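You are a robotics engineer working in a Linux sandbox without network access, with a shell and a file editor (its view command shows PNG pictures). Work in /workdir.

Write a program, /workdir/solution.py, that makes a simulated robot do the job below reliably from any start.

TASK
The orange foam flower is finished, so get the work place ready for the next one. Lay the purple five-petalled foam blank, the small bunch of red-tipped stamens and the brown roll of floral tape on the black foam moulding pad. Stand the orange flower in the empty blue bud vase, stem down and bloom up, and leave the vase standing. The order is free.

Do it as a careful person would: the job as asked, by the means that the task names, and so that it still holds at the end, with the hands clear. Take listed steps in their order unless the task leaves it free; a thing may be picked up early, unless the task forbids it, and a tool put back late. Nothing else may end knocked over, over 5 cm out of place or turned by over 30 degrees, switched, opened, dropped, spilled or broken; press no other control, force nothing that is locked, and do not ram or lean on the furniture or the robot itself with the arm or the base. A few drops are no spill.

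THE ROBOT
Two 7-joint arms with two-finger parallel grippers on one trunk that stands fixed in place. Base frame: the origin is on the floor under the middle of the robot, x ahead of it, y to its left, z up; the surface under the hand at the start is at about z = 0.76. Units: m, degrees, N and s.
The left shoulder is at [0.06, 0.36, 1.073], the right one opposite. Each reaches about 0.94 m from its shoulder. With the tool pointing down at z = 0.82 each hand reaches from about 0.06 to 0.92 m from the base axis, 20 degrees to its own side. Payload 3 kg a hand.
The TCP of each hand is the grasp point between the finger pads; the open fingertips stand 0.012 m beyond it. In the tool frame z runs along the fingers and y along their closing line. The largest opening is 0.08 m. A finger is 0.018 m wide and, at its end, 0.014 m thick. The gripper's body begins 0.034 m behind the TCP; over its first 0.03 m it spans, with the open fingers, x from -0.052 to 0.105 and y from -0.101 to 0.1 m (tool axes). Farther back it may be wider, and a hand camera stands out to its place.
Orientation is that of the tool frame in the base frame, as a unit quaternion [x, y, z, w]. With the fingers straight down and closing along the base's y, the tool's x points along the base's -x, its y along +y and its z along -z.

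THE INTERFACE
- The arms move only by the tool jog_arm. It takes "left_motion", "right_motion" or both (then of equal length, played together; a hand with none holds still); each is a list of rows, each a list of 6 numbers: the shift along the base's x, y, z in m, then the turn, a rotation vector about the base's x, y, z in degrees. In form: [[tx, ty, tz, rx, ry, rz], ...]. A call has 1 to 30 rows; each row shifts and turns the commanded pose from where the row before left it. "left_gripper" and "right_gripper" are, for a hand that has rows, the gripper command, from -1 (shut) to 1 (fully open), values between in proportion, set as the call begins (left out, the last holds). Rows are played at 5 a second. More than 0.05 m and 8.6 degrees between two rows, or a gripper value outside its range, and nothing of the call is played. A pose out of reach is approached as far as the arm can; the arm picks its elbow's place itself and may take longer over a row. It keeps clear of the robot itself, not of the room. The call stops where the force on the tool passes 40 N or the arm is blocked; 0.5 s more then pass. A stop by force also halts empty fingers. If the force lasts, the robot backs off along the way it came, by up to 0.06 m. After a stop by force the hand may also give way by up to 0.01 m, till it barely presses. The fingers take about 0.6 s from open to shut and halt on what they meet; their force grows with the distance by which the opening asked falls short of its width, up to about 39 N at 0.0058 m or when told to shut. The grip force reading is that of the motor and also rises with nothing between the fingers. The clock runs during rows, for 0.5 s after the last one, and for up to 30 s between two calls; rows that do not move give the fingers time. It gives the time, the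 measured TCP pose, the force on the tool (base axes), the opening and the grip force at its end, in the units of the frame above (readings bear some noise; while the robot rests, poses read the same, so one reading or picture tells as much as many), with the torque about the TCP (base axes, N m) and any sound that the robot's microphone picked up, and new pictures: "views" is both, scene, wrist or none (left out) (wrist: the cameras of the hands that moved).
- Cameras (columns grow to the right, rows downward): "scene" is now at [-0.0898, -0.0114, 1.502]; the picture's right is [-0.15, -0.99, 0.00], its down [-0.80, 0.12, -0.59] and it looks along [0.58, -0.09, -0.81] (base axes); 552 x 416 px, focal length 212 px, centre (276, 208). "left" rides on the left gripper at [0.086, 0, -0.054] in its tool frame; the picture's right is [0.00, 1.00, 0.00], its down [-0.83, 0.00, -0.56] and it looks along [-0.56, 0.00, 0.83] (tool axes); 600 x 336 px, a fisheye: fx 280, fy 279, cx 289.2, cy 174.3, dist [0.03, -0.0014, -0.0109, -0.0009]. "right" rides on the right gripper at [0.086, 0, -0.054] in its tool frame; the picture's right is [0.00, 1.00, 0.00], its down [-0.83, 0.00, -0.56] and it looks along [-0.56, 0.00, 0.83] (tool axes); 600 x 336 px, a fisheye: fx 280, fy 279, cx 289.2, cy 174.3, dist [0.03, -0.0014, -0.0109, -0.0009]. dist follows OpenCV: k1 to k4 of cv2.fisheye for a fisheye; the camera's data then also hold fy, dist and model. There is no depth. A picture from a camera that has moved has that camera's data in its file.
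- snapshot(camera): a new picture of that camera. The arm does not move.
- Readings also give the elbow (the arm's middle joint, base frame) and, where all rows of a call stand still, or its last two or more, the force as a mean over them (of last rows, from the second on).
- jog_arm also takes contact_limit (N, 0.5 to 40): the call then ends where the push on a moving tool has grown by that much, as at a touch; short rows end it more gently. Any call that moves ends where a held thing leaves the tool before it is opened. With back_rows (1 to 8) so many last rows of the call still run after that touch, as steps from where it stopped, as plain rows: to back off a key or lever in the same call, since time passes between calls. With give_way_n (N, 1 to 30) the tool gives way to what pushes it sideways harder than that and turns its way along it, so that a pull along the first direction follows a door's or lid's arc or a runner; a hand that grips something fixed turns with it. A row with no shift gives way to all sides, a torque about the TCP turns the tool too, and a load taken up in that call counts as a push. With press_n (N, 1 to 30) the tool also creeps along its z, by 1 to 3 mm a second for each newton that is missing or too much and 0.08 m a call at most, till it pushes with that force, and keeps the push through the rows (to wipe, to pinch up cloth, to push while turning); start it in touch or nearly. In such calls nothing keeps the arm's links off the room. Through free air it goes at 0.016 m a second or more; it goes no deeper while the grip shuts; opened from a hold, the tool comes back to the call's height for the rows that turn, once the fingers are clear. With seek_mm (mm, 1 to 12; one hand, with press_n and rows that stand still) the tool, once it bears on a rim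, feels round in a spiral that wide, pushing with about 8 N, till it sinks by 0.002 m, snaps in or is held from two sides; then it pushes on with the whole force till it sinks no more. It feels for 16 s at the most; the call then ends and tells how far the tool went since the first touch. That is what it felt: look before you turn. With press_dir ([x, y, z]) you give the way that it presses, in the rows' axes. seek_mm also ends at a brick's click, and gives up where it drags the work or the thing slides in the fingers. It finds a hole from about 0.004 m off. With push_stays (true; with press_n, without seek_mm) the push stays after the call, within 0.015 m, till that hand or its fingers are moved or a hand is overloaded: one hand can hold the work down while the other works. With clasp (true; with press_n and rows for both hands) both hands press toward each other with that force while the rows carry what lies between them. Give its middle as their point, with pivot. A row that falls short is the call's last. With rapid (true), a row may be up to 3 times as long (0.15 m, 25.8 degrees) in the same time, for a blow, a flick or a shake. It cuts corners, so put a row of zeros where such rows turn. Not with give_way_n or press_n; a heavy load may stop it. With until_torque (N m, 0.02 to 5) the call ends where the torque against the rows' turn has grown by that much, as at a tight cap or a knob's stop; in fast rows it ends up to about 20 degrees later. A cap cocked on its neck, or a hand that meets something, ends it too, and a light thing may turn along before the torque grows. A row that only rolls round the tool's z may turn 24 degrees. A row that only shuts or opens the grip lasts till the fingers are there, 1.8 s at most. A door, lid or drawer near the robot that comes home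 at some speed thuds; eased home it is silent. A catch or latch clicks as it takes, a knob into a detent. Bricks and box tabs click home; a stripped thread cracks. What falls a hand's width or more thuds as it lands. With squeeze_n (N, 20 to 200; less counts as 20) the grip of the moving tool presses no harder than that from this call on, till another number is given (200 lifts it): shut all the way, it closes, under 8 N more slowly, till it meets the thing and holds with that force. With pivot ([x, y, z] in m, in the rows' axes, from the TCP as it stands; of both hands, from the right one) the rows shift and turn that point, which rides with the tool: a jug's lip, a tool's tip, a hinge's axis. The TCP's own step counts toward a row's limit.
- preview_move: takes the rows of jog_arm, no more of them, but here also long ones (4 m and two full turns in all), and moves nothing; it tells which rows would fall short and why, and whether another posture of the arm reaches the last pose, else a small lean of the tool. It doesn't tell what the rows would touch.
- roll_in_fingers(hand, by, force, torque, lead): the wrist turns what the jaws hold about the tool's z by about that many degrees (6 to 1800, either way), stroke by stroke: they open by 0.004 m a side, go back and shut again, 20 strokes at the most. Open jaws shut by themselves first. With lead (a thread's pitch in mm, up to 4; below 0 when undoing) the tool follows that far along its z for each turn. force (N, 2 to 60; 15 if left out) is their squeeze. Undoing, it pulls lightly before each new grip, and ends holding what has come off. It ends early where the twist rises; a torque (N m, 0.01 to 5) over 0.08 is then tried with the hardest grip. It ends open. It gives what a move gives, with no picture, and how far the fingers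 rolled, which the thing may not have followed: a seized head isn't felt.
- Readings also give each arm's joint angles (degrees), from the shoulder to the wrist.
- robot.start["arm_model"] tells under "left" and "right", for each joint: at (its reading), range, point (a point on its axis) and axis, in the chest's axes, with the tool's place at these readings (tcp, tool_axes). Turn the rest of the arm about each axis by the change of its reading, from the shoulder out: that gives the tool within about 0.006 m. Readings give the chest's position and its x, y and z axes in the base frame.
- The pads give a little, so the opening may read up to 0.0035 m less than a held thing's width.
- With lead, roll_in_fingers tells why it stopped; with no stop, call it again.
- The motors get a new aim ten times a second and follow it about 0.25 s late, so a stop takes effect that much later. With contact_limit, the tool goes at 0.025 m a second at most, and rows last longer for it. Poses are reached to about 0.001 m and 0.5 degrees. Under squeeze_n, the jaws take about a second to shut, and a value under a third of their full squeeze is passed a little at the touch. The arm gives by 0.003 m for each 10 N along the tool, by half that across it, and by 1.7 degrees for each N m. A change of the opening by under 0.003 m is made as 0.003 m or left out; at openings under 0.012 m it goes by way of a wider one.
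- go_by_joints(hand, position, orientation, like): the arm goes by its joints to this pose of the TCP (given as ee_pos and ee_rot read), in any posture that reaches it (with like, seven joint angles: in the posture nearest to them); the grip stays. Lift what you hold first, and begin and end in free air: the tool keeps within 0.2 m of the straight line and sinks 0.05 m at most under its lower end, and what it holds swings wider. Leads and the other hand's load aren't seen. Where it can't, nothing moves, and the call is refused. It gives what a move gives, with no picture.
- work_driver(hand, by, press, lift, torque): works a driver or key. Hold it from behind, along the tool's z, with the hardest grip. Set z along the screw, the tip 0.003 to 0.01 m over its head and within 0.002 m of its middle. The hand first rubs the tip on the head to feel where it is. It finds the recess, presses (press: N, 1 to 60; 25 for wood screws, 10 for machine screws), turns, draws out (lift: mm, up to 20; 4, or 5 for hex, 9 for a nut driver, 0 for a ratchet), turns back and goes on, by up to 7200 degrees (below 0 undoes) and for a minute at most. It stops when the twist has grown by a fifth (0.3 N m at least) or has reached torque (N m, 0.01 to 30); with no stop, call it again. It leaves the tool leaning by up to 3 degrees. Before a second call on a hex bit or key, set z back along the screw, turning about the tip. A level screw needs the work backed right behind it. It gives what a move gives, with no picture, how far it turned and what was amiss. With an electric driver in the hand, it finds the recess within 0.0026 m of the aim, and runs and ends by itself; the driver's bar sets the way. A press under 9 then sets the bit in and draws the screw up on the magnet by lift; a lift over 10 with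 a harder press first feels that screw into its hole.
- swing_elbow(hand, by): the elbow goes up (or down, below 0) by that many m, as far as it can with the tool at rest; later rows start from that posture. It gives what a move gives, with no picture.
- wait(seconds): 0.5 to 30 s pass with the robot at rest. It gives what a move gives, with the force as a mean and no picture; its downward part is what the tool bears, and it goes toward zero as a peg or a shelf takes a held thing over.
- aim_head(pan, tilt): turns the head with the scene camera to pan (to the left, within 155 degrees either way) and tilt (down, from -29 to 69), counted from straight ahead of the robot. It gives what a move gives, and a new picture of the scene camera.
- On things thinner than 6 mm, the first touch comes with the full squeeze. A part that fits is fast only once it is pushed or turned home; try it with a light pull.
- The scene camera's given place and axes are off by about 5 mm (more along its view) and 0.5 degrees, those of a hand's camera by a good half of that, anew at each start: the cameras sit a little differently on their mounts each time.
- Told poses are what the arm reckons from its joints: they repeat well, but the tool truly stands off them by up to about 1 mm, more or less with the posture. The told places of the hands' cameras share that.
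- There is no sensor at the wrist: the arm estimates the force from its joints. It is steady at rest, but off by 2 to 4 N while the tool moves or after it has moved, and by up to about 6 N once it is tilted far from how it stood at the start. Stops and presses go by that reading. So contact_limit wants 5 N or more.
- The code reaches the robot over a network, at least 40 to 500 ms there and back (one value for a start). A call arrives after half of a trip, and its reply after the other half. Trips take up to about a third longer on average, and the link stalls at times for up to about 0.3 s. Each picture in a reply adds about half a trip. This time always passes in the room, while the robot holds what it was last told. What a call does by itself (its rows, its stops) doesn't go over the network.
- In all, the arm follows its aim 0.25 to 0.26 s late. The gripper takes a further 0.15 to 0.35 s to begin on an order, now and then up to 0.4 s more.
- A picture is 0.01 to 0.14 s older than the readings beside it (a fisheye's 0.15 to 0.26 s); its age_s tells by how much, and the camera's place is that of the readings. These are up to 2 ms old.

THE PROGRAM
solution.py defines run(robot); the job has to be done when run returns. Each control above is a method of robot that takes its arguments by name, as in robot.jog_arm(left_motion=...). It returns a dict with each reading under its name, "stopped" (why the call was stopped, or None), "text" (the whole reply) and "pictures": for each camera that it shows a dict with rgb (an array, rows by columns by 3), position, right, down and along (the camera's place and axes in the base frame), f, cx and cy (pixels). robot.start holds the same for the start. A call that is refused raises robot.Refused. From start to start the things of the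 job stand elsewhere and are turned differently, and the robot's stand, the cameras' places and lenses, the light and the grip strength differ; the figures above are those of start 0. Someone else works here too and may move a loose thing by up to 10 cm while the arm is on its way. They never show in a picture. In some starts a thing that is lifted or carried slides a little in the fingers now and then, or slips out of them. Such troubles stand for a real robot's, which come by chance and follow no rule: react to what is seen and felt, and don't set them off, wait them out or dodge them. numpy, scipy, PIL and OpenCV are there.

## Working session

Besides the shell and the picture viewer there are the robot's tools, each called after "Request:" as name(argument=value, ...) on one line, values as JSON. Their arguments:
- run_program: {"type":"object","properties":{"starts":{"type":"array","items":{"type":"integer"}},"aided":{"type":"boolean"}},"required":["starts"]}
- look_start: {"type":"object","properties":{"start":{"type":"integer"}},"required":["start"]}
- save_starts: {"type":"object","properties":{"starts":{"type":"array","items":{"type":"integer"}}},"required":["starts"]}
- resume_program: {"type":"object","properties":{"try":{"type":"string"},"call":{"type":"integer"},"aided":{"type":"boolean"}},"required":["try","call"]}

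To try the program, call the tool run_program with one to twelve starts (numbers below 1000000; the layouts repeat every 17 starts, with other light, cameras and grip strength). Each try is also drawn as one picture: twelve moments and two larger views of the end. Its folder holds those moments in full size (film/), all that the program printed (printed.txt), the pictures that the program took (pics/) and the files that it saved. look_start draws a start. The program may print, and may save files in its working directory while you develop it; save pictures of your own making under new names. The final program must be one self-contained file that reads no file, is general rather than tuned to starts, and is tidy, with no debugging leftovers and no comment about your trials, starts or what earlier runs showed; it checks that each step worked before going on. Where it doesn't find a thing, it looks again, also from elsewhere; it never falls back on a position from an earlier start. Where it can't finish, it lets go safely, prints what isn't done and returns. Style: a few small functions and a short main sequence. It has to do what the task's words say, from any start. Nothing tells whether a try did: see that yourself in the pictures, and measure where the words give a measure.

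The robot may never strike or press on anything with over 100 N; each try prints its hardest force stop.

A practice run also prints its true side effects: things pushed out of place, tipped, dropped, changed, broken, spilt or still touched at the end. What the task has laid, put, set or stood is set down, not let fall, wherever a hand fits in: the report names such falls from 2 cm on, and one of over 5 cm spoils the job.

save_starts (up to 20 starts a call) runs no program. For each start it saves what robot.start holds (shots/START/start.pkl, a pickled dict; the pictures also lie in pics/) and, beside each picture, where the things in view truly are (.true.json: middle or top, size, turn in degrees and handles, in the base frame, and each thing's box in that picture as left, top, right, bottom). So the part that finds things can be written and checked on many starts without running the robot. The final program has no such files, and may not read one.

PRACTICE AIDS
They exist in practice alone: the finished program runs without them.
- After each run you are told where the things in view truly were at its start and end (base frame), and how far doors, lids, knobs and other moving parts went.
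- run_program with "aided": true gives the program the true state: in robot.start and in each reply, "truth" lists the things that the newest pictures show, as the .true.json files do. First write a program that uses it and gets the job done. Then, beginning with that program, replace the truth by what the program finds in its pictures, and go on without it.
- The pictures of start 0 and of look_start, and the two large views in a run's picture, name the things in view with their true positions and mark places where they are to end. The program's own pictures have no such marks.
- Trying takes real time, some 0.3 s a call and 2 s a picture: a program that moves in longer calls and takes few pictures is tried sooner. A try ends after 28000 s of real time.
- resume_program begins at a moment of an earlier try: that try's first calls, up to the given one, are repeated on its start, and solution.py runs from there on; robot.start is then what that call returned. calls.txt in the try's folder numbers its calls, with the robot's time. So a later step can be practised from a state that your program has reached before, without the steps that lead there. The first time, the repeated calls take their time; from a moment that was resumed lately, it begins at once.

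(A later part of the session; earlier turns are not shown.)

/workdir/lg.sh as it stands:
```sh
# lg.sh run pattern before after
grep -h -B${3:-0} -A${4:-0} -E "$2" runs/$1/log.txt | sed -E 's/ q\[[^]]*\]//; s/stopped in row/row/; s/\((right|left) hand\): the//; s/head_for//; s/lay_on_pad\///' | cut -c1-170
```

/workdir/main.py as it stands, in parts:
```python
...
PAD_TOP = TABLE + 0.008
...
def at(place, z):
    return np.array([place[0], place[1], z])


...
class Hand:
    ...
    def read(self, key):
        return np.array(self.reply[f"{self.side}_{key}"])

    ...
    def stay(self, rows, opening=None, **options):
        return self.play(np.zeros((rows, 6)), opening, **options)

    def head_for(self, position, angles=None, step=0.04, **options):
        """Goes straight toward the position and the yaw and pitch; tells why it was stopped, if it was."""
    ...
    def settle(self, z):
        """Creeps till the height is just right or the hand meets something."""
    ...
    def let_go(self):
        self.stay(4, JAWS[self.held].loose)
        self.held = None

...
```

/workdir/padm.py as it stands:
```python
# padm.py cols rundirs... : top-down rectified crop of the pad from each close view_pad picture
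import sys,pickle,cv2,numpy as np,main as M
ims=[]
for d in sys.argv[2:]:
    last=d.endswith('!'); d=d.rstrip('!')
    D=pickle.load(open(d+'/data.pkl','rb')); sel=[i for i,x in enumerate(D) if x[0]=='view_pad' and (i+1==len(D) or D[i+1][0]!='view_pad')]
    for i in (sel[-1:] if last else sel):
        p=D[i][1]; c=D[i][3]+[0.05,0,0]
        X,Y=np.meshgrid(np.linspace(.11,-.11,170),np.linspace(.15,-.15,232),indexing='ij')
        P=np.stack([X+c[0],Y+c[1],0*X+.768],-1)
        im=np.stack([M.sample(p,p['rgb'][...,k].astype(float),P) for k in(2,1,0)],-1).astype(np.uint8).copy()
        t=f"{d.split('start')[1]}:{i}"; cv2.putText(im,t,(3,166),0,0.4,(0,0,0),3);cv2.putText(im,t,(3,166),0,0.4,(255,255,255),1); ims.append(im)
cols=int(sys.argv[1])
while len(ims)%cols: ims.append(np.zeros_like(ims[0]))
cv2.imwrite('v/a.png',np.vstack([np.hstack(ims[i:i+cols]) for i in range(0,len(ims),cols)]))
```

Request:
run_program(starts=[129,130,131,132,133,134,135])

```text
start 129: the program ran to its end; ended at 288 s after 208 calls; force stops 0; side effects: none; picture: runs/044_start129/film.png
truly, at the start (base frame, m): floral tape roll middle [0.427, -0.078, 0.766], turned -31.0 degrees; moulding pad middle [0.757, -0.053, 0.766]; foam flower blank middle [0.55, -0.15, 0.76], its own corners [[0.526, -0.169, 0.76], [0.56, -0.178, 0.76], [0.58, -0.145, 0.76], [0.551, -0.121, 0.76]], 100% lying open; stamen bunch middle [0.572, -0.348, 0.763], turned 128.0 degrees; foam flower middle [0.578, 0.123, 0.775], turned -90.0 degrees; blue bud vase top [0.769, 0.1, 0.768], turned 107.0 degrees; foam flower blank middle [0.683, -0.205, 0.763], its own corners [[0.652, -0.206, 0.763], [0.674, -0.233, 0.763], [0.71, -0.219, 0.763], [0.702, -0.183, 0.763]], 100% lying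 open; iron middle [0.886, -0.286, 0.858], turned -63.0 degrees; sponge middle [0.705, -0.485, 0.776]; foam leaf middle [0.686, 0.31, 0.764], its own corners [[0.675, 0.333, 0.764], [0.671, 0.292, 0.764], [0.692, 0.287, 0.764], [0.705, 0.327, 0.764]], 100% lying open; cutting mat middle [0.825, -0.1, 0.761], turned -90.0 degrees; foam flower blank middle [0.741, -0.01, 0.769], its own corners [[0.714, 0.002, 0.769], [0.722, -0.032, 0.769], [0.76, -0.034, 0.769], [0.768, 0.002, 0.769]], 100% lying open; foam leaf middle [0.685, 0.412, 0.764], its own corners [[0.667, 0.43, 0.764], [0.677, 0.39, 0.764], [0.698, 0.392, 0.764], [0.697, 0.434, 0.764]], 100% lying open; blank tray middle [0.725, 0.36, 0.767], turned -90.0 degrees; foam flower blank middle [0.761, 0.36, 0.764], its own corners [[0.731, 0.356, 0.764], [0.756, 0.331, 0.764], [0.789, 0.349, 0.764], [0.777, 0.384, 0.764]], 100% lying open; loose tape end middle [0.867, -0.032, 0.773], its own corners [[0.885, -0.088, 0.763], [0.898, -0.046, 0.774], [0.897, -0.045, 0.763], [0.875, -0.091, 0.763]], 93% lying open
truly, at the end (base frame, m): floral tape roll middle [0.788, -0.062, 0.775], turned -21.0 degrees; moulding pad middle [0.756, -0.053, 0.766]; foam flower blank middle [0.723, -0.076, 0.772], its own corners [[0.709, -0.102, 0.771], [0.743, -0.091, 0.774], [0.748, -0.061, 0.773], [0.713, -0.051, 0.771]], 100% lying open; stamen bunch middle [0.738, -0.123, 0.771], turned -94.0 degrees; foam flower middle [0.767, 0.092, 0.855], turned -150.0 degrees; blue bud vase top [0.769, 0.1, 0.768], turned 107.0 degrees; foam leaf middle [0.685, 0.412, 0.764], its own corners [[0.667, 0.43, 0.764], [0.677, 0.39, 0.764], [0.698, 0.392, 0.764], [0.697, 0.434, 0.764]], 100% lying open; sponge middle [0.705, -0.485, 0.776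]; art brush middle [0.645, -0.57, 0.765], turned -88.0 degrees; foam leaf middle [0.686, 0.31, 0.764], its own corners [[0.675, 0.333, 0.764], [0.671, 0.292, 0.764], [0.692, 0.287, 0.764], [0.705, 0.327, 0.764]], 100% lying open; blank tray middle [0.725, 0.36, 0.767], turned -90.0 degrees; foam flower blank middle [0.683, -0.205, 0.763], its own corners [[0.652, -0.206, 0.763], [0.674, -0.233, 0.763], [0.71, -0.219, 0.763], [0.702, -0.183, 0.763]], 100% lying open; foam flower blank middle [0.761, 0.434, 0.764], its own corners [[0.733, 0.446, 0.764], [0.741, 0.412, 0.764], [0.78, 0.41, 0.764], [0.787, 0.446, 0.764]], 100% lying open
truly, parts that move: iron heat dial turns from 0 (shut) to 270 (open) degrees: 0 at the start, 0 to 0 on the way, 0 at the end
stamens: stopped in row 3 (right hand): the held thing left the tool; the commanded pose is now the measured one
All done.

start 130: the program ran to its end; ended at 314 s after 218 calls; force stops 0; side effects: none; picture: runs/044_start130/film.png
truly, at the start (base frame, m): floral tape roll middle [0.551, -0.18, 0.766], turned -107.0 degrees; moulding pad middle [0.807, -0.153, 0.766]; foam flower blank middle [0.6, -0.25, 0.76], its own corners [[0.576, -0.269, 0.76], [0.61, -0.278, 0.76], [0.63, -0.245, 0.76], [0.601, -0.221, 0.76]], 100% lying open; stamen bunch middle [0.568, -0.461, 0.763], turned -124.0 degrees; foam flower middle [0.628, 0.023, 0.775], turned -90.0 degrees; blue bud vase top [0.757, 0.007, 0.768], turned -98.0 degrees; foam leaf middle [0.736, 0.21, 0.764], its own corners [[0.725, 0.233, 0.764], [0.721, 0.192, 0.764], [0.742, 0.187, 0.764], [0.755, 0.227, 0.764]], 100% lying open; foam leaf middle [0.735, 0.312, 0.764], its own corners [[0.717, 0.33, 0.764], [0.727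, 0.29, 0.764], [0.748, 0.292, 0.764], [0.747, 0.334, 0.764]], 100% lying open; blank tray middle [0.775, 0.26, 0.767], turned -90.0 degrees; bud vase middle [0.757, 0.007, 0.812], turned -98.0 degrees; foam flower blank middle [0.811, 0.26, 0.764], its own corners [[0.781, 0.256, 0.764], [0.805, 0.231, 0.764], [0.839, 0.249, 0.764], [0.827, 0.284, 0.764]], 100% lying open; foam flower blank middle [0.811, 0.334, 0.764], its own corners [[0.783, 0.346, 0.764], [0.791, 0.312, 0.764], [0.83, 0.31, 0.764], [0.837, 0.346, 0.764]], 100% lying open; foam flower blank middle [0.733, -0.305, 0.763], its own corners [[0.702, -0.306, 0.763], [0.724, -0.333, 0.763], [0.76, -0.319, 0.763], [0.752, -0.283, 0.763]], 100% lying open; ball tool middle [0.923, 0.24, 0.77], turned 90.0 degrees; foam flower blank middle [0.791, -0.11, 0.769], its own corners [[0.764, -0.098, 0.769], [0.772, -0.132, 0.769], [0.81, -0.134, 0.769], [0.818, -0.098, 0.769]], 100% lying open
truly, at the end (base frame, m): floral tape roll middle [0.806, -0.123, 0.775], turned -87.0 degrees; moulding pad middle [0.774, -0.12, 0.766]; foam flower blank middle [0.736, -0.149, 0.772], its own corners [[0.713, -0.161, 0.773], [0.742, -0.172, 0.774], [0.766, -0.147, 0.77], [0.735, -0.124, 0.773]], 93% lying open; stamen bunch middle [0.755, -0.196, 0.772], turned -89.0 degrees; foam flower middle [0.753, 0.0, 0.855], turned -150.0 degrees; blue bud vase top [0.757, 0.007, 0.768], turned -98.0 degrees; foam flower blank middle [0.733, -0.305, 0.763], its own corners [[0.702, -0.306, 0.763], [0.724, -0.333, 0.763], [0.76, -0.319, 0.763], [0.752, -0.283, 0.763]], 100% lying open; foam leaf middle [0.735, 0.312, 0.764], its own corners [[0.717, 0.33, 0.764], [0.727, 0.29, 0.764], [0.748, 0.292, 0.764], [0.747, 0.334,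 0.764]], 100% lying open
stamens: stopped in row 5 (right hand): the held thing left the tool; the commanded pose is now the measured one
All done.

start 131: the program ran to its end; ended at 232 s after 166 calls; force stops 0; side effects: none; picture: runs/044_start131/film.png
truly, at the start (base frame, m): floral tape roll middle [0.437, 0.067, 0.766], turned 69.0 degrees; moulding pad middle [0.757, -0.003, 0.766]; foam flower blank middle [0.55, -0.1, 0.76], its own corners [[0.526, -0.119, 0.76], [0.56, -0.128, 0.76], [0.58, -0.095, 0.76], [0.551, -0.071, 0.76]], 100% lying open; stamen bunch middle [0.513, -0.363, 0.763], turned 81.0 degrees; foam flower middle [0.578, 0.173, 0.775], turned -90.0 degrees; blue bud vase top [0.72, 0.151, 0.768], turned 168.0 degrees; foam flower blank middle [0.683, -0.155, 0.763], its own corners [[0.652, -0.156, 0.763], [0.674, -0.183, 0.763], [0.71, -0.169, 0.763], [0.702, -0.133, 0.763]], 100% lying open; iron middle [0.886, -0.236, 0.858], turned -63.0 degrees; sponge middle [0.705, -0.435, 0.776]; cutting mat middle [0.825, -0.05, 0.761], turned -90.0 degrees; foam flower blank middle [0.741, 0.04, 0.769], its own corners [[0.714, 0.052, 0.769], [0.722, 0.018, 0.769], [0.76, 0.016, 0.769], [0.768, 0.052, 0.769]], 100% lying open; foam leaf middle [0.686, 0.36, 0.764], its own corners [[0.675, 0.383, 0.764], [0.671, 0.342, 0.764], [0.692, 0.337, 0.764], [0.705, 0.377, 0.764]], 100% lying open; bud vase middle [0.72, 0.151, 0.812], turned 168.0 degrees; loose tape end middle [0.867, 0.018, 0.773], its own corners [[0.885, -0.038, 0.763], [0.898, 0.004, 0.774], [0.898, 0.005, 0.763], [0.875, -0.041, 0.763]], 93% lying open; floral tape roll middle [0.868, 0.019, 0.768], turned -90.0 degrees; art brush middle [0.645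, -0.52, 0.765], turned -88.0 degrees
truly, at the end (base frame, m): floral tape roll middle [0.79, -0.008, 0.775], turned 84.0 degrees; moulding pad middle [0.749, 0.0, 0.766]; foam flower blank middle [0.71, -0.025, 0.772], its own corners [[0.69, -0.044, 0.773], [0.72, -0.047, 0.772], [0.739, -0.023, 0.772], [0.709, 0.0, 0.775]], 96% lying open; stamen bunch middle [0.785, -0.075, 0.771], turned 94.0 degrees; foam flower middle [0.72, 0.143, 0.855], turned -146.0 degrees; blue bud vase top [0.72, 0.151, 0.768], turned 168.0 degrees; art brush middle [0.645, -0.52, 0.765], turned -88.0 degrees; foam leaf middle [0.685, 0.462, 0.764], its own corners [[0.667, 0.48, 0.764], [0.677, 0.44, 0.764], [0.698, 0.442, 0.764], [0.697, 0.484, 0.764]], 100% lying open; sponge middle [0.705, -0.435, 0.776]; foam leaf middle [0.686, 0.36, 0.764], its own corners [[0.675, 0.383, 0.764], [0.671, 0.342, 0.764], [0.692, 0.337, 0.764], [0.705, 0.377, 0.764]], 100% lying open; blank tray middle [0.725, 0.41, 0.767], turned -90.0 degrees; index card middle [0.705, -0.575, 0.761], turned -93.0 degrees; foam flower blank middle [0.761, 0.484, 0.764], its own corners [[0.733, 0.496, 0.764], [0.741, 0.462, 0.764], [0.78, 0.46, 0.764], [0.787, 0.496, 0.764]], 100% lying open; foam flower blank middle [0.761, 0.41, 0.764], its own corners [[0.731, 0.406, 0.764], [0.756, 0.381, 0.764], [0.789, 0.399, 0.764], [0.777, 0.434, 0.764]], 100% lying open
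truly, parts that move: iron heat dial turns from 0 (shut) to 270 (open) degrees: 0 at the start, 0 to 0 on the way, 0 at the end
tape roll: something is in the fingers' way
All done.

start 132: the program ran to its end; ended at 296 s after 208 calls; force stops 0; side effects: none; picture: runs/044_start132/film.png
truly, at the start (base frame, m): floral tape roll middle [0.505, -0.089, 0.766], turned 143.0 degrees; moulding pad middle [0.807, -0.153, 0.766]; foam flower blank middle [0.6, -0.25, 0.76], its own corners [[0.576, -0.269, 0.76], [0.61, -0.278, 0.76], [0.63, -0.245, 0.76], [0.601, -0.221, 0.76]], 100% lying open; stamen bunch middle [0.487, -0.453, 0.763], turned -39.0 degrees; foam flower middle [0.628, 0.023, 0.775], turned -90.0 degrees; blue bud vase top [0.793, 0.042, 0.768], turned -45.0 degrees; foam flower blank middle [0.733, -0.305, 0.763], its own corners [[0.702, -0.306, 0.763], [0.724, -0.333, 0.763], [0.76, -0.319, 0.763], [0.752, -0.283, 0.763]], 100% lying open; foam leaf middle [0.736, 0.21, 0.764], its own corners [[0.725, 0.233, 0.764], [0.721, 0.192, 0.764], [0.742, 0.187, 0.764], [0.755, 0.227, 0.764]], 100% lying open; foam leaf middle [0.735, 0.312, 0.764], its own corners [[0.717, 0.33, 0.764], [0.727, 0.29, 0.764], [0.748, 0.292, 0.764], [0.747, 0.334, 0.764]], 100% lying open; blank tray middle [0.775, 0.26, 0.767], turned -90.0 degrees; sponge middle [0.755, -0.585, 0.776]; foam flower blank middle [0.811, 0.26, 0.764], its own corners [[0.781, 0.256, 0.764], [0.805, 0.231, 0.764], [0.839, 0.249, 0.764], [0.827, 0.284, 0.764]], 100% lying open; bud vase middle [0.793, 0.042, 0.812], turned -45.0 degrees; iron middle [0.936, -0.386, 0.858], turned -63.0 degrees; foam flower blank middle [0.811, 0.334, 0.764], its own corners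 [[0.783, 0.346, 0.764], [0.791, 0.312, 0.764], [0.83, 0.31, 0.764], [0.837, 0.346, 0.764]], 100% lying open; art brush middle [0.695, -0.67, 0.765], turned -88.0 degrees
truly, at the end (base frame, m): floral tape roll middle [0.843, -0.154, 0.775], turned 152.0 degrees; moulding pad middle [0.807, -0.152, 0.766]; foam flower blank middle [0.774, -0.175, 0.773], its own corners [[0.752, -0.19, 0.772], [0.786, -0.196, 0.769], [0.804, -0.167, 0.773], [0.774, -0.151, 0.769]], 89% lying open; stamen bunch middle [0.794, -0.216, 0.771], turned -83.0 degrees; foam flower middle [0.787, 0.038, 0.853], turned -145.0 degrees; blue bud vase top [0.793, 0.042, 0.768], turned -45.0 degrees; foam flower blank middle [0.733, -0.305, 0.763], its own corners [[0.702, -0.306, 0.763], [0.724, -0.333, 0.763], [0.76, -0.319, 0.763], [0.752, -0.283, 0.763]], 100% lying open; foam leaf middle [0.735, 0.312, 0.764], its own corners [[0.717, 0.33, 0.764], [0.727, 0.29, 0.764], [0.748, 0.292, 0.764], [0.747, 0.334, 0.764]], 100% lying open
truly, parts that move: iron heat dial turns from 0 (shut) to 270 (open) degrees: 0 at the start, 0 to 0 on the way, 0 at the end
stamens: it is not between the fingers
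All done.

start 133: the program ran to its end; ended at 204 s after 143 calls; force stops 0; side effects: none; picture: runs/044_start133/film.png
truly, at the start (base frame, m): floral tape roll middle [0.4, -0.221, 0.766], turned 159.0 degrees; moulding pad middle [0.707, -0.053, 0.766]; foam flower blank middle [0.5, -0.15, 0.76], its own corners [[0.476, -0.169, 0.76], [0.51, -0.178, 0.76], [0.53, -0.145, 0.76], [0.501, -0.121, 0.76]], 100% lying open; stamen bunch middle [0.49, -0.21, 0.763], turned -65.0 degrees; foam flower middle [0.528, 0.123, 0.775], turned -90.0 degrees; blue bud vase top [0.693, 0.078, 0.768], turned 83.0 degrees; foam leaf middle [0.636, 0.31, 0.764], its own corners [[0.625, 0.333, 0.764], [0.621, 0.292, 0.764], [0.642, 0.287, 0.764], [0.655, 0.327, 0.764]], 100% lying open; bud vase middle [0.693, 0.078, 0.812], turned 83.0 degrees; iron middle [0.836, -0.286, 0.858], turned -63.0 degrees; blank tray middle [0.675, 0.36, 0.767], turned -90.0 degrees; foam flower blank middle [0.633, -0.205, 0.763], its own corners [[0.602, -0.206, 0.763], [0.624, -0.233, 0.763], [0.66, -0.219, 0.763], [0.652, -0.183, 0.763]], 100% lying open; foam flower blank middle [0.711, 0.36, 0.764], its own corners [[0.681, 0.356, 0.764], [0.706, 0.331, 0.764], [0.739, 0.349, 0.764], [0.727, 0.384, 0.764]], 100% lying open; foam leaf middle [0.635, 0.412, 0.764], its own corners [[0.617, 0.43, 0.764], [0.627, 0.39, 0.764], [0.648, 0.392, 0.764], [0.647, 0.434, 0.764]], 100% lying open; foam flower blank middle [0.711, 0.434, 0.764], its own corners [[0.683, 0.446, 0.764], [0.691, 0.412, 0.764], [0.73, 0.41, 0.764], [0.737, 0.446, 0.764]], 100% lying open; foam flower blank middle [0.691, -0.01, 0.769], its own corners [[0.664, 0.002, 0.769], [0.672, -0.032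, 0.769], [0.71, -0.034, 0.769], [0.718, 0.002, 0.769]], 100% lying open; ball tool middle [0.823, 0.34, 0.77], turned 90.0 degrees
truly, at the end (base frame, m): floral tape roll middle [0.75, -0.057, 0.775], turned 161.0 degrees; moulding pad middle [0.707, -0.053, 0.766]; foam flower blank middle [0.674, -0.074, 0.773], its own corners [[0.655, -0.092, 0.774], [0.685, -0.095, 0.77], [0.704, -0.072, 0.772], [0.67, -0.049, 0.772]], 91% lying open; stamen bunch middle [0.706, -0.125, 0.772], turned -87.0 degrees; foam flower middle [0.686, 0.076, 0.853], turned -154.0 degrees; blue bud vase top [0.693, 0.078, 0.768], turned 83.0 degrees; foam leaf middle [0.635, 0.412, 0.764], its own corners [[0.617, 0.43, 0.764], [0.627, 0.39, 0.764], [0.648, 0.392, 0.764], [0.647, 0.434, 0.764]], 100% lying open; sponge middle [0.655, -0.485, 0.776]; art brush middle [0.595, -0.57, 0.765], turned -88.0 degrees; foam leaf middle [0.636, 0.31, 0.764], its own corners [[0.625, 0.333, 0.764], [0.621, 0.292, 0.764], [0.642, 0.287, 0.764], [0.655, 0.327, 0.764]], 100% lying open; blank tray middle [0.675, 0.36, 0.767], turned -90.0 degrees; foam flower blank middle [0.633, -0.205, 0.763], its own corners [[0.602, -0.206, 0.763], [0.624, -0.233, 0.763], [0.66, -0.219, 0.763], [0.652, -0.183, 0.763]], 100% lying open; foam flower blank middle [0.711, 0.434, 0.764], its own corners [[0.683, 0.446, 0.764], [0.691, 0.412, 0.764], [0.73, 0.41, 0.764], [0.737, 0.446, 0.764]], 100% lying open; foam flower blank middle [0.711, 0.36, 0.764], its own corners [[0.681, 0.356, 0.764], [0.706, 0.331, 0.764], [0.739, 0.349, 0.764], [0.727, 0.384, 0.764]], 100% lying open; index card middle [0.655, -0.625, 0.761], turned -93.0 degrees
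All done.

start 134: the program ran to its end; ended at 227 s after 137 calls; force stops 0; side effects: none; picture: runs/044_start134/film.png
truly, at the start (base frame, m): floral tape roll middle [0.348, -0.216, 0.766], turned -30.0 degrees; moulding pad middle [0.657, -0.103, 0.766]; foam flower blank middle [0.45, -0.2, 0.76], its own corners [[0.426, -0.219, 0.76], [0.46, -0.228, 0.76], [0.48, -0.195, 0.76], [0.451, -0.171, 0.76]], 100% lying open; stamen bunch middle [0.419, -0.108, 0.763], turned -158.0 degrees; foam flower middle [0.478, 0.073, 0.775], turned -90.0 degrees; blue bud vase top [0.613, 0.055, 0.768], turned -154.0 degrees; iron middle [0.786, -0.336, 0.858], turned -63.0 degrees; foam leaf middle [0.586, 0.26, 0.764], its own corners [[0.575, 0.283, 0.764], [0.571, 0.242, 0.764], [0.592, 0.237, 0.764], [0.605, 0.277, 0.764]], 100% lying open; bud vase middle [0.613, 0.055, 0.812], turned -154.0 degrees; blank tray middle [0.625, 0.31, 0.767], turned -90.0 degrees; foam flower blank middle [0.661, 0.31, 0.764], its own corners [[0.631, 0.306, 0.764], [0.655, 0.281, 0.764], [0.689, 0.299, 0.764], [0.677, 0.334, 0.764]], 100% lying open; foam flower blank middle [0.583, -0.255, 0.763], its own corners [[0.552, -0.256, 0.763], [0.574, -0.283, 0.763], [0.61, -0.269, 0.763], [0.602, -0.233, 0.763]], 100% lying open; foam leaf middle [0.585, 0.362, 0.764], its own corners [[0.567, 0.38, 0.764], [0.577, 0.34, 0.764], [0.598, 0.343, 0.764], [0.597, 0.384, 0.764]], 100% lying open; cutting mat middle [0.725, -0.15, 0.761], turned -90.0 degrees; foam flower blank middle [0.661, 0.384, 0.764], its own corners [[0.633, 0.396, 0.764], [0.641, 0.362, 0.764], [0.68, 0.36, 0.764], [0.687, 0.396, 0.764]], 100% lying open; ball tool middle [0.773, 0.29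, 0.77], turned 90.0 degrees
truly, at the end (base frame, m): floral tape roll middle [0.693, -0.11, 0.775], turned -25.0 degrees; moulding pad middle [0.657, -0.103, 0.766]; foam flower blank middle [0.628, -0.133, 0.773], its own corners [[0.612, -0.154, 0.774], [0.642, -0.152, 0.773], [0.657, -0.128, 0.773], [0.624, -0.108, 0.777]], 93% lying open; stamen bunch middle [0.694, -0.176, 0.771], turned 97.0 degrees; foam flower middle [0.609, 0.049, 0.853], turned -156.0 degrees; blue bud vase top [0.613, 0.055, 0.768], turned -154.0 degrees; foam leaf middle [0.585, 0.362, 0.764], its own corners [[0.567, 0.38, 0.764], [0.577, 0.34, 0.764], [0.598, 0.343, 0.764], [0.597, 0.384, 0.764]], 100% lying open; sponge middle [0.605, -0.535, 0.776]; foam flower blank middle [0.583, -0.255, 0.763], its own corners [[0.552, -0.256, 0.763], [0.574, -0.283, 0.763], [0.61, -0.269, 0.763], [0.602, -0.233, 0.763]], 100% lying open; foam flower blank middle [0.661, 0.384, 0.764], its own corners [[0.633, 0.396, 0.764], [0.641, 0.362, 0.764], [0.68, 0.36, 0.764], [0.687, 0.396, 0.764]], 100% lying open; blank tray middle [0.625, 0.31, 0.767], turned -90.0 degrees; foam leaf middle [0.586, 0.26, 0.764], its own corners [[0.575, 0.283, 0.764], [0.571, 0.242, 0.764], [0.592, 0.237, 0.764], [0.605, 0.277, 0.764]], 100% lying open; art brush middle [0.545, -0.62, 0.765], turned -88.0 degrees; foam flower blank middle [0.661, 0.31, 0.764], its own corners [[0.631, 0.306, 0.764], [0.655, 0.281, 0.764], [0.689, 0.299, 0.764], [0.677, 0.334, 0.764]], 100% lying open; drying tray middle [0.7, 0.53, 0.771], turned -90.0 degrees; iron middle [0.786, -0.336, 0.858], turned -63.0 degrees
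All done.

start 135: the program ran to its end; ended at 255 s after 165 calls; force stops 0; side effects: none; picture: runs/044_start135/film.png
truly, at the start (base frame, m): floral tape roll middle [0.387, -0.081, 0.766], turned -108.0 degrees; moulding pad middle [0.657, -0.103, 0.766]; foam flower blank middle [0.45, -0.2, 0.76], its own corners [[0.426, -0.219, 0.76], [0.46, -0.228, 0.76], [0.48, -0.195, 0.76], [0.451, -0.171, 0.76]], 100% lying open; stamen bunch middle [0.295, -0.229, 0.763], turned -67.0 degrees; foam flower middle [0.478, 0.073, 0.775], turned -90.0 degrees; blue bud vase top [0.635, 0.127, 0.768], turned -133.0 degrees; foam flower blank middle [0.583, -0.255, 0.763], its own corners [[0.552, -0.256, 0.763], [0.574, -0.283, 0.763], [0.61, -0.269, 0.763], [0.602, -0.233, 0.763]], 100% lying open; blank tray middle [0.625, 0.31, 0.767], turned -90.0 degrees; foam leaf middle [0.586, 0.26, 0.764], its own corners [[0.575, 0.284, 0.764], [0.571, 0.242, 0.764], [0.592, 0.238, 0.764], [0.605, 0.277, 0.764]], 100% lying open; foam flower blank middle [0.661, 0.31, 0.764], its own corners [[0.631, 0.306, 0.764], [0.655, 0.281, 0.764], [0.689, 0.299, 0.764], [0.677, 0.334, 0.764]], 100% lying open; foam leaf middle [0.585, 0.362, 0.764], its own corners [[0.567, 0.38, 0.764], [0.577, 0.34, 0.764], [0.598, 0.343, 0.764], [0.597, 0.385, 0.764]], 100% lying open; foam flower blank middle [0.661, 0.384, 0.764], its own corners [[0.633, 0.396, 0.764], [0.641, 0.362, 0.764], [0.68, 0.36, 0.764], [0.687, 0.397, 0.764]], 100% lying open; foam flower blank middle [0.641, -0.06, 0.769], its own corners [[0.614, -0.048, 0.769], [0.622, -0.082, 0.769], [0.66, -0.084, 0.769], [0.668, -0.047, 0.769]], 100% lying open; bud vase middle [0.635, 0.127, 0.812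], turned -133.0 degrees; ball tool middle [0.773, 0.29, 0.77], turned 90.0 degrees; iron middle [0.786, -0.336, 0.858], turned -63.0 degrees
truly, at the end (base frame, m): floral tape roll middle [0.685, -0.111, 0.775], turned -93.0 degrees; moulding pad middle [0.657, -0.103, 0.766]; foam flower blank middle [0.627, -0.131, 0.773], its own corners [[0.602, -0.142, 0.774], [0.631, -0.154, 0.771], [0.656, -0.134, 0.769], [0.629, -0.107, 0.772]], 92% lying open; stamen bunch middle [0.636, -0.179, 0.771], turned -87.0 degrees; foam flower middle [0.631, 0.12, 0.855], turned -151.0 degrees; blue bud vase top [0.635, 0.127, 0.768], turned -133.0 degrees; foam leaf middle [0.585, 0.362, 0.764], its own corners [[0.567, 0.38, 0.764], [0.577, 0.34, 0.764], [0.598, 0.343, 0.764], [0.597, 0.385, 0.764]], 100% lying open; sponge middle [0.605, -0.535, 0.776]; foam flower blank middle [0.583, -0.255, 0.763], its own corners [[0.552, -0.256, 0.763], [0.574, -0.283, 0.763], [0.61, -0.269, 0.763], [0.602, -0.233, 0.763]], 100% lying open; foam flower blank middle [0.661, 0.384, 0.764], its own corners [[0.633, 0.396, 0.764], [0.641, 0.362, 0.764], [0.68, 0.36, 0.764], [0.687, 0.397, 0.764]], 100% lying open; blank tray middle [0.625, 0.31, 0.767], turned -90.0 degrees; foam leaf middle [0.586, 0.26, 0.764], its own corners [[0.575, 0.284, 0.764], [0.571, 0.242, 0.764], [0.592, 0.238, 0.764], [0.605, 0.277, 0.764]], 100% lying open; art brush middle [0.545, -0.62, 0.765], turned -88.0 degrees; foam flower blank middle [0.661, 0.31, 0.764], its own corners [[0.631, 0.306, 0.764], [0.655, 0.281, 0.764], [0.689, 0.299, 0.764], [0.677, 0.334, 0.764]], 100% lying open; drying tray middle [0.7, 0.53, 0.771], turned -90.0 degrees; iron middle [0.786, -0.336, 0.858], turned -63.0 degrees
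tape roll: it is not between the fingers
All done.
```

```bash
cd /workdir; python3 moved.py runs/044*; python3 padm.py 7 runs/044_start130 runs/044_start129  runs/044_start131 runs/044_start132; grep -E -A1 "PIC.*(find|hover_over)" runs/044_start130/log.txt | grep -v "^--" | paste - - | cut -c1-120; grep -E "^   pad" runs/044_start130/log.txt | cut -c1-50 | paste - - -
```

```text
044_start129 rel 0.7908 0.7891 0.7823 0.7825 settle 8 | SLIP@107; 18:stamens [58, 206] s0.96; 36:stamens [179, 209] s0.91
044_start130 rel 0.7915 0.7891 0.7904 0.7819 settle 8 | 10:pad [-44, 29] s0.85; 16:tape roll [293, 18] s0.92; SLIP@165; 26:stamens [-4, 79] s0.92
044_start131 rel 0.7912 0.7895 0.7821 settle 3 | 12:tape roll [-3, -83] s0.91
044_start132 rel 0.7908 0.7897 0.7999 0.782 settle 7 | SLIP@114; 21:stamens [301, 202] s0.94
044_start133 rel 0.7908 0.7887 0.7818 settle 4 | 
044_start134 rel 0.791 0.7891 0.7817 settle 4 | 
044_start135 rel 0.7909 0.7894 0.7824 settle 4 | 12:tape roll [-58, 21] s0.87
PIC 2 find	   purple blank [0.5973, -0.2518, 8.315] 0.95
PIC 3 hover_over	   purple blank [0.6014, -0.2497, 7.75] 1.00
PIC 7 find	   tape roll [0.5492, -0.1818, 0.0] 0.90
PIC 8 hover_over	   tape roll [0.5486, -0.182, 0.0] 0.86
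PIC 12 find	   tape roll [0.7141, 0.0069, 0.0] 0.46
PIC 13 find	   tape roll [0.6951, -0.566, 0.0] 0.56
PIC 14 find	   tape roll [0.6818, 0.0331, 0.0] 0.49
PIC 15 find	   tape roll [0.8441, -0.1589, 0.0] 0.91
PIC 16 hover_over	   tape roll [0.8444, -0.1618, 0.0] 0.92
PIC 20 find	   stamens [0.7067, -0.1768, 103.2733] 0.41
PIC 21 find	   stamens [0.5643, -0.4629, -32.7625] 0.71
PIC 22 hover_over	   stamens [0.5685, -0.4624, -32.775] 0.89
PIC 25 find	   stamens [0.5651, -0.385, 79.6975] 0.72
PIC 26 hover_over	   stamens [0.571, -0.3864, 80.3375] 0.92
PIC 30 find	   flower [0.6639, 0.024, -0.925] 0.91
PIC 31 hover_over	   flower [0.6663, 0.0229, -1.875] 0.89
   pad [0.7973, -0.1497, 5.5375] 0.87	   pad [0.8025, -0.1555, 5.375] 0.95	   pad [0.8011, -0.1608, 5.94] 0.78
   pad [0.8005, -0.1529, 5.7] 0.87	   pad [0.8063, -0.1529, 5.2375] 0.95	   pad [0.8225, -0.1514, 6.425] 0.67
   pad [0.7629, -0.1247, 7.2875] 0.85	   pad [0.7677, -0.12, 6.825] 0.90	   pad [0.7813, -0.1204, 12.75] 0.68
   pad [0.7687, -0.1195, 5.5833] 0.87	   pad [0.7725, -0.1195, 5.225] 0.94	   pad [0.7682, -0.1157, 5.625] 0.86
   pad [0.7718, -0.1208, 5.5] 0.93	   pad [0.7711, -0.1272, 5.375] 0.76	   pad [0.766, -0.1219, 5.375] 0.86
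   pad [0.7702, -0.1218, 5.075] 0.91	   pad [0.7695, -0.1249, 5.3167] 0.86	   pad [0.7709, -0.1213, 5.375] 0.91
```

View /workdir/v/a.png

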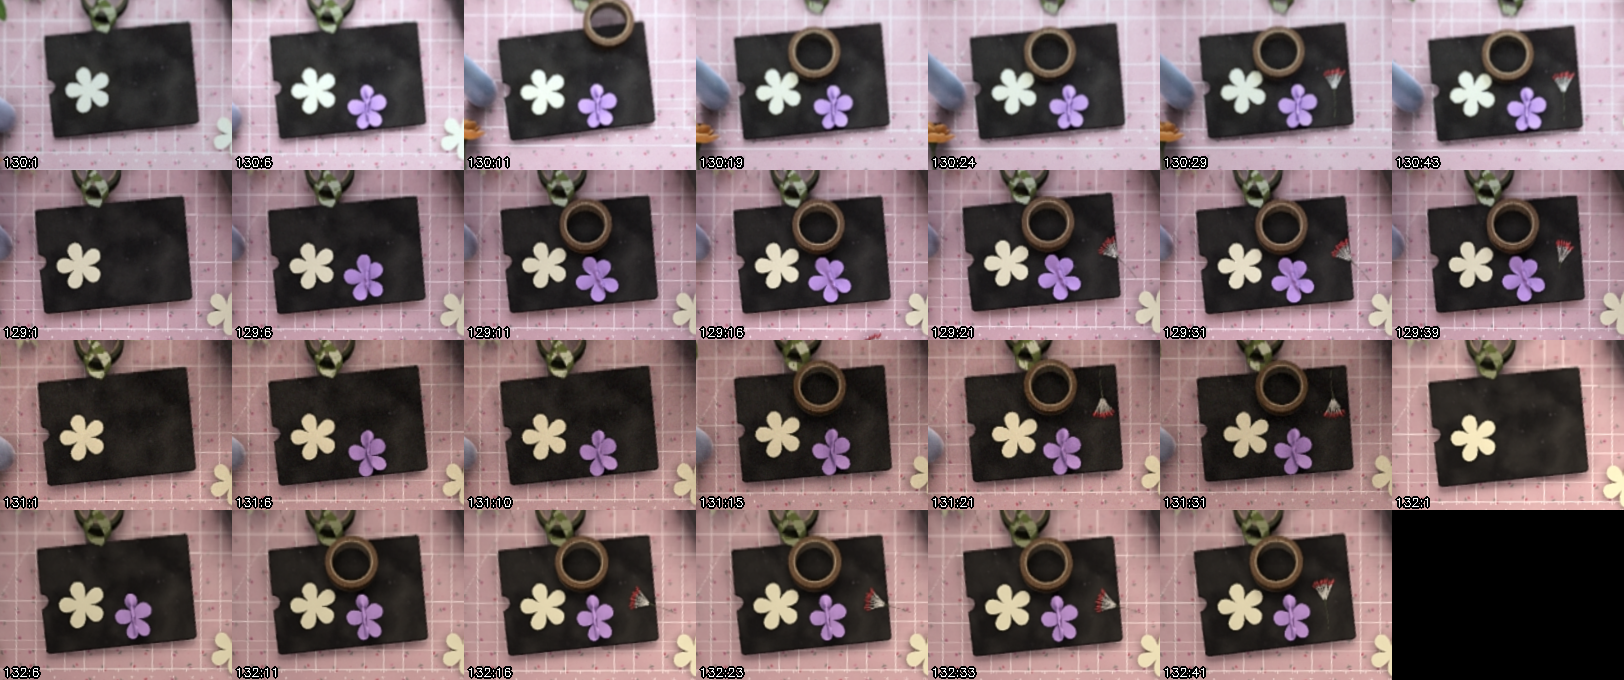

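```bash
cd /workdir; sh lg.sh 044_start130 "PIC 8 " 0 18; sh lg.sh 044_start131 "PIC 12 " 0 18; python3 - <<'E'
import pickle,numpy as np,cv2
ims=[]
for s,k in ((130,1),(131,1),(133,1),(134,1)):
    P=pickle.load(open(f'/workdir/runs/044_start{s}/data.pkl','rb'))
    idx=[i for i,p in enumerate(P) if p[0]=='check_before_release']
    ims.append(cv2.resize(P[idx[k]][1]['rgb'][130:,180:500],None,fx=2,fy=2,interpolation=cv2.INTER_CUBIC))
cv2.imwrite('/workdir/v/b.png',cv2.cvtColor(np.vstack([np.hstack(ims[:2]),np.hstack(ims[2:])]),cv2.COLOR_RGB2BGR))
E
```

```text
PIC 8 hover_over
   tape roll [0.5486, -0.182, 0.0] 0.86
64 r move/ [0.548, -0.2109, 0.8087] a[0. 7.] F[0.9, -1.5, -1.0] o0.0304 0.2  
66 r take/touch/ [0.5486, -0.2106, 0.7771] a[0. 7.] F[-0.3, 0.0, -0.2] o0.0304 0.0  
68 r take/touch/ [0.5484, -0.2111, 0.7733] a[0. 7.] F[0.5, -0.1, -0.5] o0.0304 0.1 STOP row 6  force on the tool changed by as much as was asked; the commanded pose now l
70 r take/grip/stay [0.5484, -0.2111, 0.7734] a[0. 7.] F[0.6, -0.8, -0.5] o0.0084 23.7  
71 r move/ [0.5489, -0.2114, 0.8083] a[0. 7.] F[1.9, -0.3, -0.4] o0.0084 23.8  
72 r move/ [0.6355, -0.1872, 0.8102] a[5. 7.] F[1.5, -0.1, -0.4] o0.0084 23.8  
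74 r move/ [0.8458, -0.1865, 0.8082] a[5. 7.] F[1.1, -0.4, -0.5] o0.0084 24.1  
PIC 9 check_before_release
   pad [0.8225, -0.1514, 6.425] 0.67
   tape roll [0.8385, -0.1691, 0.0] 0.64
77 r settle/ [0.8456, -0.1862, 0.7903] a[5. 7.] F[1.6, -0.2, 0.8] o0.008 24.2  
79 r let_go/stay [0.8457, -0.1864, 0.7891] a[5. 7.] F[0.5, 1.2, 0.0] o0.018 0.1  
80 r move/ [0.8454, -0.187, 0.8356] a[5. 7.] F[0.3, 0.6, -1.7] o0.018 0.1  
82 r run/park/ [0.8455, -0.1871, 1.0494] a[5. 7.] F[0.6, 0.7, -1.3] o0.018 0.0  
86 r run/park/ [0.4202, -0.4001, 1.0498] a[ 0. -0.] F[-1.4, -1.4, -2.3] o0.08 0.1  
88 l run/park/ [0.42, 0.4501, 1.0499] a[-0.  0.] F[-0.6, 0.8, 0.6] o0.08 0.0  
88 l run/park/ [0.42, 0.4501, 1.0499] a[-0.  0.] F[-0.6, 0.8, 0.4] o0.08 0.0  
PIC 12 hover_over
   tape roll [0.4344, -0.0164, 0.0] 0.91
84 r move/ [0.4338, -0.0457, 0.8096] a[-0.  6.] F[0.4, -0.8, 0.2] o0.0297 0.0  
86 r take/touch/ [0.4344, -0.0461, 0.7762] a[-0.  6.] F[-0.5, 0.8, -0.1] o0.0297 0.0  
87 r take/touch/ [0.4343, -0.0456, 0.7734] a[-0.  6.] F[-0.4, -1.5, -0.1] o0.0297 0.2 STOP row 6  force on the tool changed by as much as was asked; the commanded pose no
90 r take/grip/stay [0.4343, -0.0456, 0.7736] a[-0.  6.] F[0.0, -0.7, -0.1] o0.008 35.0  
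91 r move/ [0.4349, -0.046, 0.8079] a[-0.  5.] F[-0.5, -0.9, -0.3] o0.008 34.8  
92 r move/ [0.5814, -0.0376, 0.8091] a[5. 6.] F[-0.2, -1.6, -0.1] o0.008 35.6  
94 r move/ [0.7918, -0.0373, 0.8093] a[5. 6.] F[-0.6, -0.8, 0.2] o0.0077 35.2  
PIC 13 check_before_release
   pad [0.759, -0.0024, 6.2] 0.78
   tape roll [0.7789, -0.0159, 0.0] 0.71
96 r settle/ [0.7928, -0.0375, 0.7896] a[5. 6.] F[0.1, -1.6, 2.1] o0.0077 35.0  
98 r let_go/stay [0.7927, -0.0375, 0.7895] a[5. 6.] F[-0.3, -1.6, 1.0] o0.0178 0.0  
99 r move/ [0.7916, -0.0376, 0.8347] a[5. 6.] F[-0.2, -2.0, -1.1] o0.0178 0.0  
101 r run/park/ [0.7912, -0.0377, 1.0502] a[5. 6.] F[1.4, -1.1, -0.6] o0.0178 0.0  
105 r run/park/ [0.4194, -0.3999, 1.0506] a[-0.  0.] F[-1.3, -1.0, -0.6] o0.0798 0.0  
107 l run/park/ [0.4201, 0.4499, 1.05] a[0. 0.] F[0.4, 6.3, 1.0] o0.0801 0.1  
107 l run/park/ [0.4201, 0.45, 1.05] a[0. 0.] F[0.3, 6.3, 0.9] o0.0801 0.2  
```

View /workdir/v/b.png

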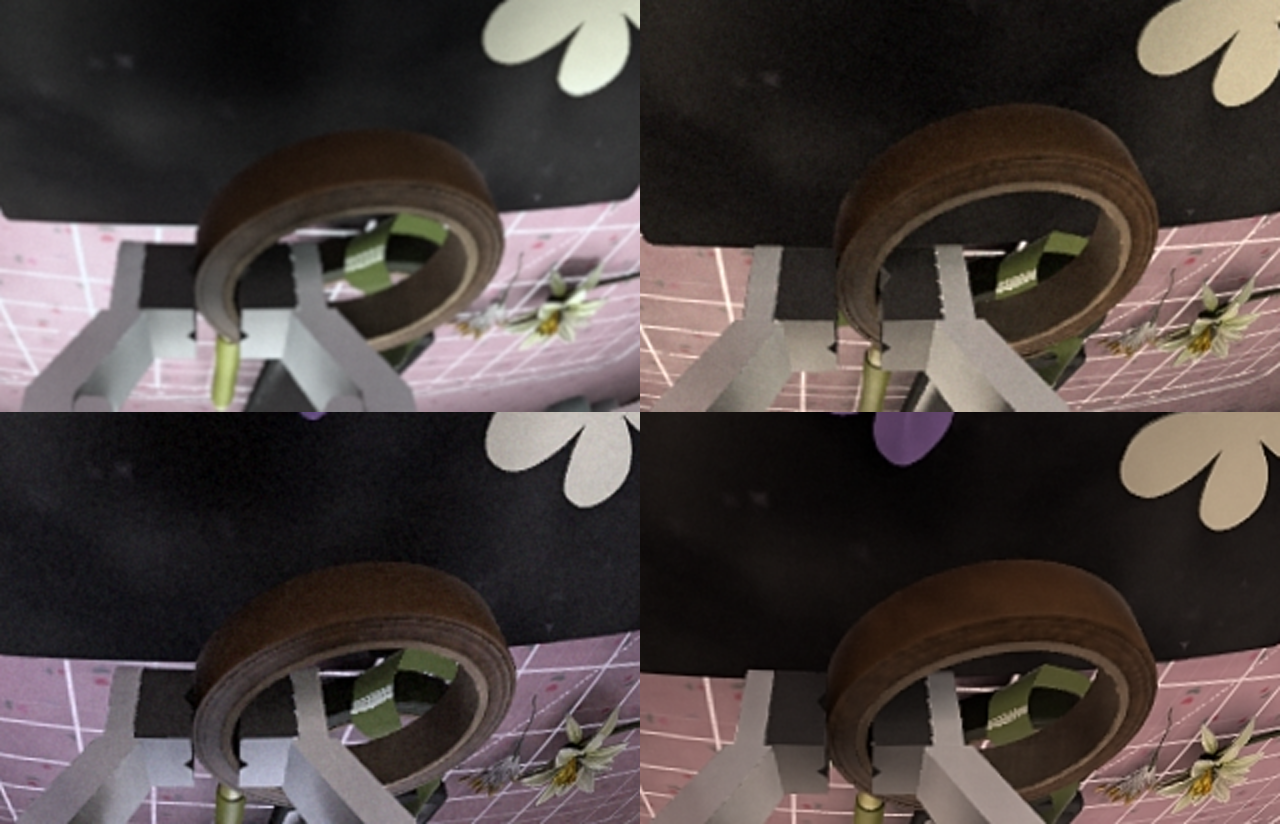

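```bash
cd /workdir; cat exp0.py; echo ------; cat exp.py; sed -n 58,72p runs/044_start130/calls.txt | cut -c1-200; grep -h -A3 "PIC.*check_before" runs/04[34]*/log.txt | grep -A1 "tape roll" | grep settle | sed -E 's/.*(\[0\.[0-9]+, -?0\.[0-9]+, 0\.[0-9]+\]) a(\[[^]]*\]) F(\[[^]]*\]).*/\1 \2 \3/'
```

```text
HANGS=[0.001,0.002,0.003,0.005]*6
def state(r,pad):
    S={}
    for x in r.get('truth') or []:
        if 'centre' not in x: continue
        C=np.array(x['centre'])
        if np.linalg.norm((C-pad)[:2])>0.11: continue
        if x['name']=='moulding pad': S['pad']=np.array(x['corners'])
        if x['name']=='foam flower blank': S.setdefault('b',[]).append(C[None])
        if x['name']=='stamen bunch': S['s']=np.r_[C,x['yaw']+90,x['tilt']]
    S['b']=sorted(S.get('b',[]),key=lambda c:c.mean(0)[1])
    return S
def diff(A,B):
    return [int(round(1000*np.abs(A['pad']-B['pad']).max()))]+[int(round(1000*np.abs(a-b).max())) for a,b in zip(A['b'],B['b'])]

def hz(S): return ''.join('%x'%min(15,max(0,int(round(1000*c[2]))-760)) for c in S['pad'])
def cycle(robot,plan):
    R=Hand(robot,'right'); out=[]
    try:
        r=robot.snapshot(camera='right'); pad=np.array([x for x in r['truth'] if x['name']=='moulding pad'][0]['centre']); F=state(r,pad)
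        for x,y,h,turn in plan:
            c=F['pad']; d=c[0]-c[3]; yaw=np.degrees(np.arctan2(d[1],d[0])); T=placed([x,y,0],at(c.mean(0),yaw),0)[0,0]
            R.head_for(at(T,0.80),(yaw+turn,0)); A=state(robot.snapshot(camera='right'),pad)
            R.head_for(at(T,0.78+h),step=0.003); z=R.position[2]; B=state(R.reply,pad)
            R.stay(4,0.036); R.stay(3); C=state(R.reply,pad)
            if 's' not in C or 's' not in B: out.append(f'{x,y,h} lost {diff(A,C)} {hz(C)}'); break
            line=f"{x,y,turn} z{z} {B['s'][2]}/{B['s'][4]:.0f} low{diff(A,B)} REL{diff(B,C)} {hz(C)} bunch{((C['s']-B['s'])*[1000,1000,1000,1,1]).round().astype(int).tolist()}"
            for k in range(3):
                s=C['s']; g=s[:3]+0.026*heading(s[3]); gy=(s[3]-yaw-turn+90)%180-90+yaw+turn
                if k or np.linalg.norm((g-R.position)[:2])>0.004: R.head_for(at(R.position,0.795),opening=0.04); R.head_for(at(g,0.795),(gy,0))
                R.head_for(at(g,0.7797-0.0005*k),(gy,0),step=0.002); R.stay(5,0.022); R.head_for(at(g,0.80),step=0.005); F=state(R.reply,pad)
                line+=f" | pick{diff(C,F)} {hz(F)} o{R.read('opening')}"; C=F
                if R.read('finger_force')>5 or 's' not in F: break
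            out.append(line.replace(', ',','))
            if R.read('finger_force')<5: break
    finally:
        open('out.txt','w').write('\n'.join(out)+'\n'); open('log.txt','w').write('\n'.join(_LOG)+'\n')

def once(robot,x,y,h,turn=0,stages=(0.036,)):
    R=Hand(robot,'right')
    r=robot.snapshot(camera='right'); pad=np.array([x for x in r['truth'] if x['name']=='moulding pad'][0]['centre']); A=state(r,pad)
    c=A['pad']; d=c[0]-c[3]; yaw=np.degrees(np.arctan2(d[1],d[0])); T=placed([x,y,0],at(c.mean(0),yaw),0)[0,0]
    R.head_for(at(R.position,0.82)); R.head_for(at(T,0.82),(yaw+turn,0)); R.head_for(at(T,0.80)); R.settle(0.78+h); z=R.position[2]; B=state(R.reply,pad); line=f"RESULT n{len(_LOG)-1} {x:.4f} {y:.4f} z{z} {B['s'][2]}/{B['s'][4]:.0f} low{diff(A,B)}"
    for o in stages:
        R.stay(4,o); C=state(R.reply,pad)
        line+=f" | o{R.read('opening')} f{R.read('finger_force')} REL{diff(B,C)} {hz(C)} bunch{((C['s']-B['s'])*[1000,1000,1000,1,1]).round().astype(int).tolist() if 's' in C else None}"; B=C
    R.head_for(at(T,0.83)); R.stay(5); C=state(R.reply,pad); print(line,'up',diff(B,C))
    print([l[l.find('STOP'):] for l in _LOG if 'STOP' in l]); robot.aim_head(pan=150,tilt=-20)
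------
def run(robot):
    L=Hand(robot,'left'); L.held='flower'; grip=L.position; vase=np.array([0.613,0.055,0]); hand=L
    hand.move(at(grip, TABLE + 0.06) - [0.03, 0, 0], step=0.02)
    upright, hover = (-80, 82), VASE_MOUTH + STEM + 0.035
    def show(t): print(t,L.position,L.angles().round(),L.read('joint angles').round().astype(int).tolist(),L.read('elbow').round(2))
    hand.move(at(grip, hover - 0.03) - [0.03, 0, 0], (upright[0], 0)); show('yaw')
    for k in (1,2,3):
        hand.move(at(grip, hover-0.03+0.01*k) + [-0.03+0.01*k, 0.02*k, 0], (-80,82*k/3)); show('pitch')
    hand.move(at(vase, hover)); show('vase')
    hand.move(at(vase, 0.96)+[0,0.07,0]); show('low')
    for v in ((0.63,0.13),(0.72,0.28),(0.83,0.05),(0.72,0.03),(0.61,0.03)):
        hand.move(at(hand.position, hover)); hand.move(at(v,hover)); show('v')
    robot.aim_head(pan=150,tilt=-20)
58 82.0 s jog_arm
59 85.9 s jog_arm
60 86.9 s go_by_joints
61 87.7 s jog_arm
62 88.5 s jog_arm
63 89.3 s go_by_joints
64 92.5 s jog_arm
65 92.5 s snapshot
66 95.0 s jog_arm
67 95.1 s snapshot
68 97.1 s jog_arm
69 99.0 s jog_arm
70 99.1 s snapshot
71 100.2 s jog_arm
72 103.0 s jog_arm
[0.7445, -0.0395, 0.7899] [5. 0.] [-2.7, -1.2, -1.1]
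[0.7941, -0.1321, 0.7886] [5. 0.] [0.8, -0.6, 1.0]
[0.8442, -0.1882, 0.7901] [5. 7.] [-0.5, -0.1, 1.0]
[0.8429, -0.1386, 0.7906] [ 5. 10.] [-1.7, 0.7, 0.4]
[0.7906, -0.1343, 0.7897] [5. 0.] [0.1, -2.4, 1.8]
[0.7962, -0.1376, 0.7895] [4. 0.] [0.8, -1.2, 3.0]
[0.7905, -0.0888, 0.788] [5. 0.] [-2.6, -0.6, -0.7]
[0.8456, -0.1862, 0.7903] [5. 7.] [1.6, -0.2, 0.8]
[0.8082, -0.1507, 0.7904] [7. 6.] [2.1, 0.8, 0.5]
[0.7928, -0.0375, 0.7896] [5. 6.] [0.1, -1.6, 2.1]
[0.8439, -0.1855, 0.7894] [5. 7.] [-1.5, 1.2, 0.9]
[0.7519, -0.0851, 0.79] [5. 0.] [-0.8, 0.2, 0.8]
[0.6953, -0.1369, 0.7889] [5. 0.] [-1.7, 1.3, 2.0]
[0.6877, -0.1388, 0.7882] [ 5. -0.] [-1.1, 0.8, 1.3]
```

```bash
cd /workdir; sed -n 50,58p runs/044_start130/calls.txt; cat > exp.py <<'E'

def st(r,pad):
    S={}
    for x in r.get('truth') or []:
        if 'centre' not in x: continue
        C=np.array(x['centre'])
        if x['name']=='moulding pad': S['pad']=np.array(x['corners'])
        if x['name']=='floral tape roll' and abs(C[2]-0.768)>0.002 : S['t']=np.r_[C,x['tilt'],x['foot_top_z'][0]]
    return S
def run(robot):
    R=Hand(robot,'right'); pad=None; R.held='tape roll'
    def show(t): S=st(R.reply,pad); print(t,R.position,R.read('force'),R.read('opening'),S.get('t'),S['pad'].mean(0).round(4),S['pad'][:,2])
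    show('start')
    R.settle(PAD_TOP+0.013+0.009); show('settle')
    R.let_go(); show('open')
    R.stay(2); show('wait')
    R.head_for(at(R.position,0.835),step=0.02); show('up')
    robot.aim_head(pan=150,tilt=-20)
E
cat main.py hook.py exp.py > solution.py
```

```text
50 69.7 s jog_arm
51 70.8 s jog_arm
52 72.0 s jog_arm
53 73.9 s jog_arm
54 74.0 s snapshot
55 77.0 s jog_arm
56 78.9 s jog_arm
57 80.1 s jog_arm
58 82.0 s jog_arm
```

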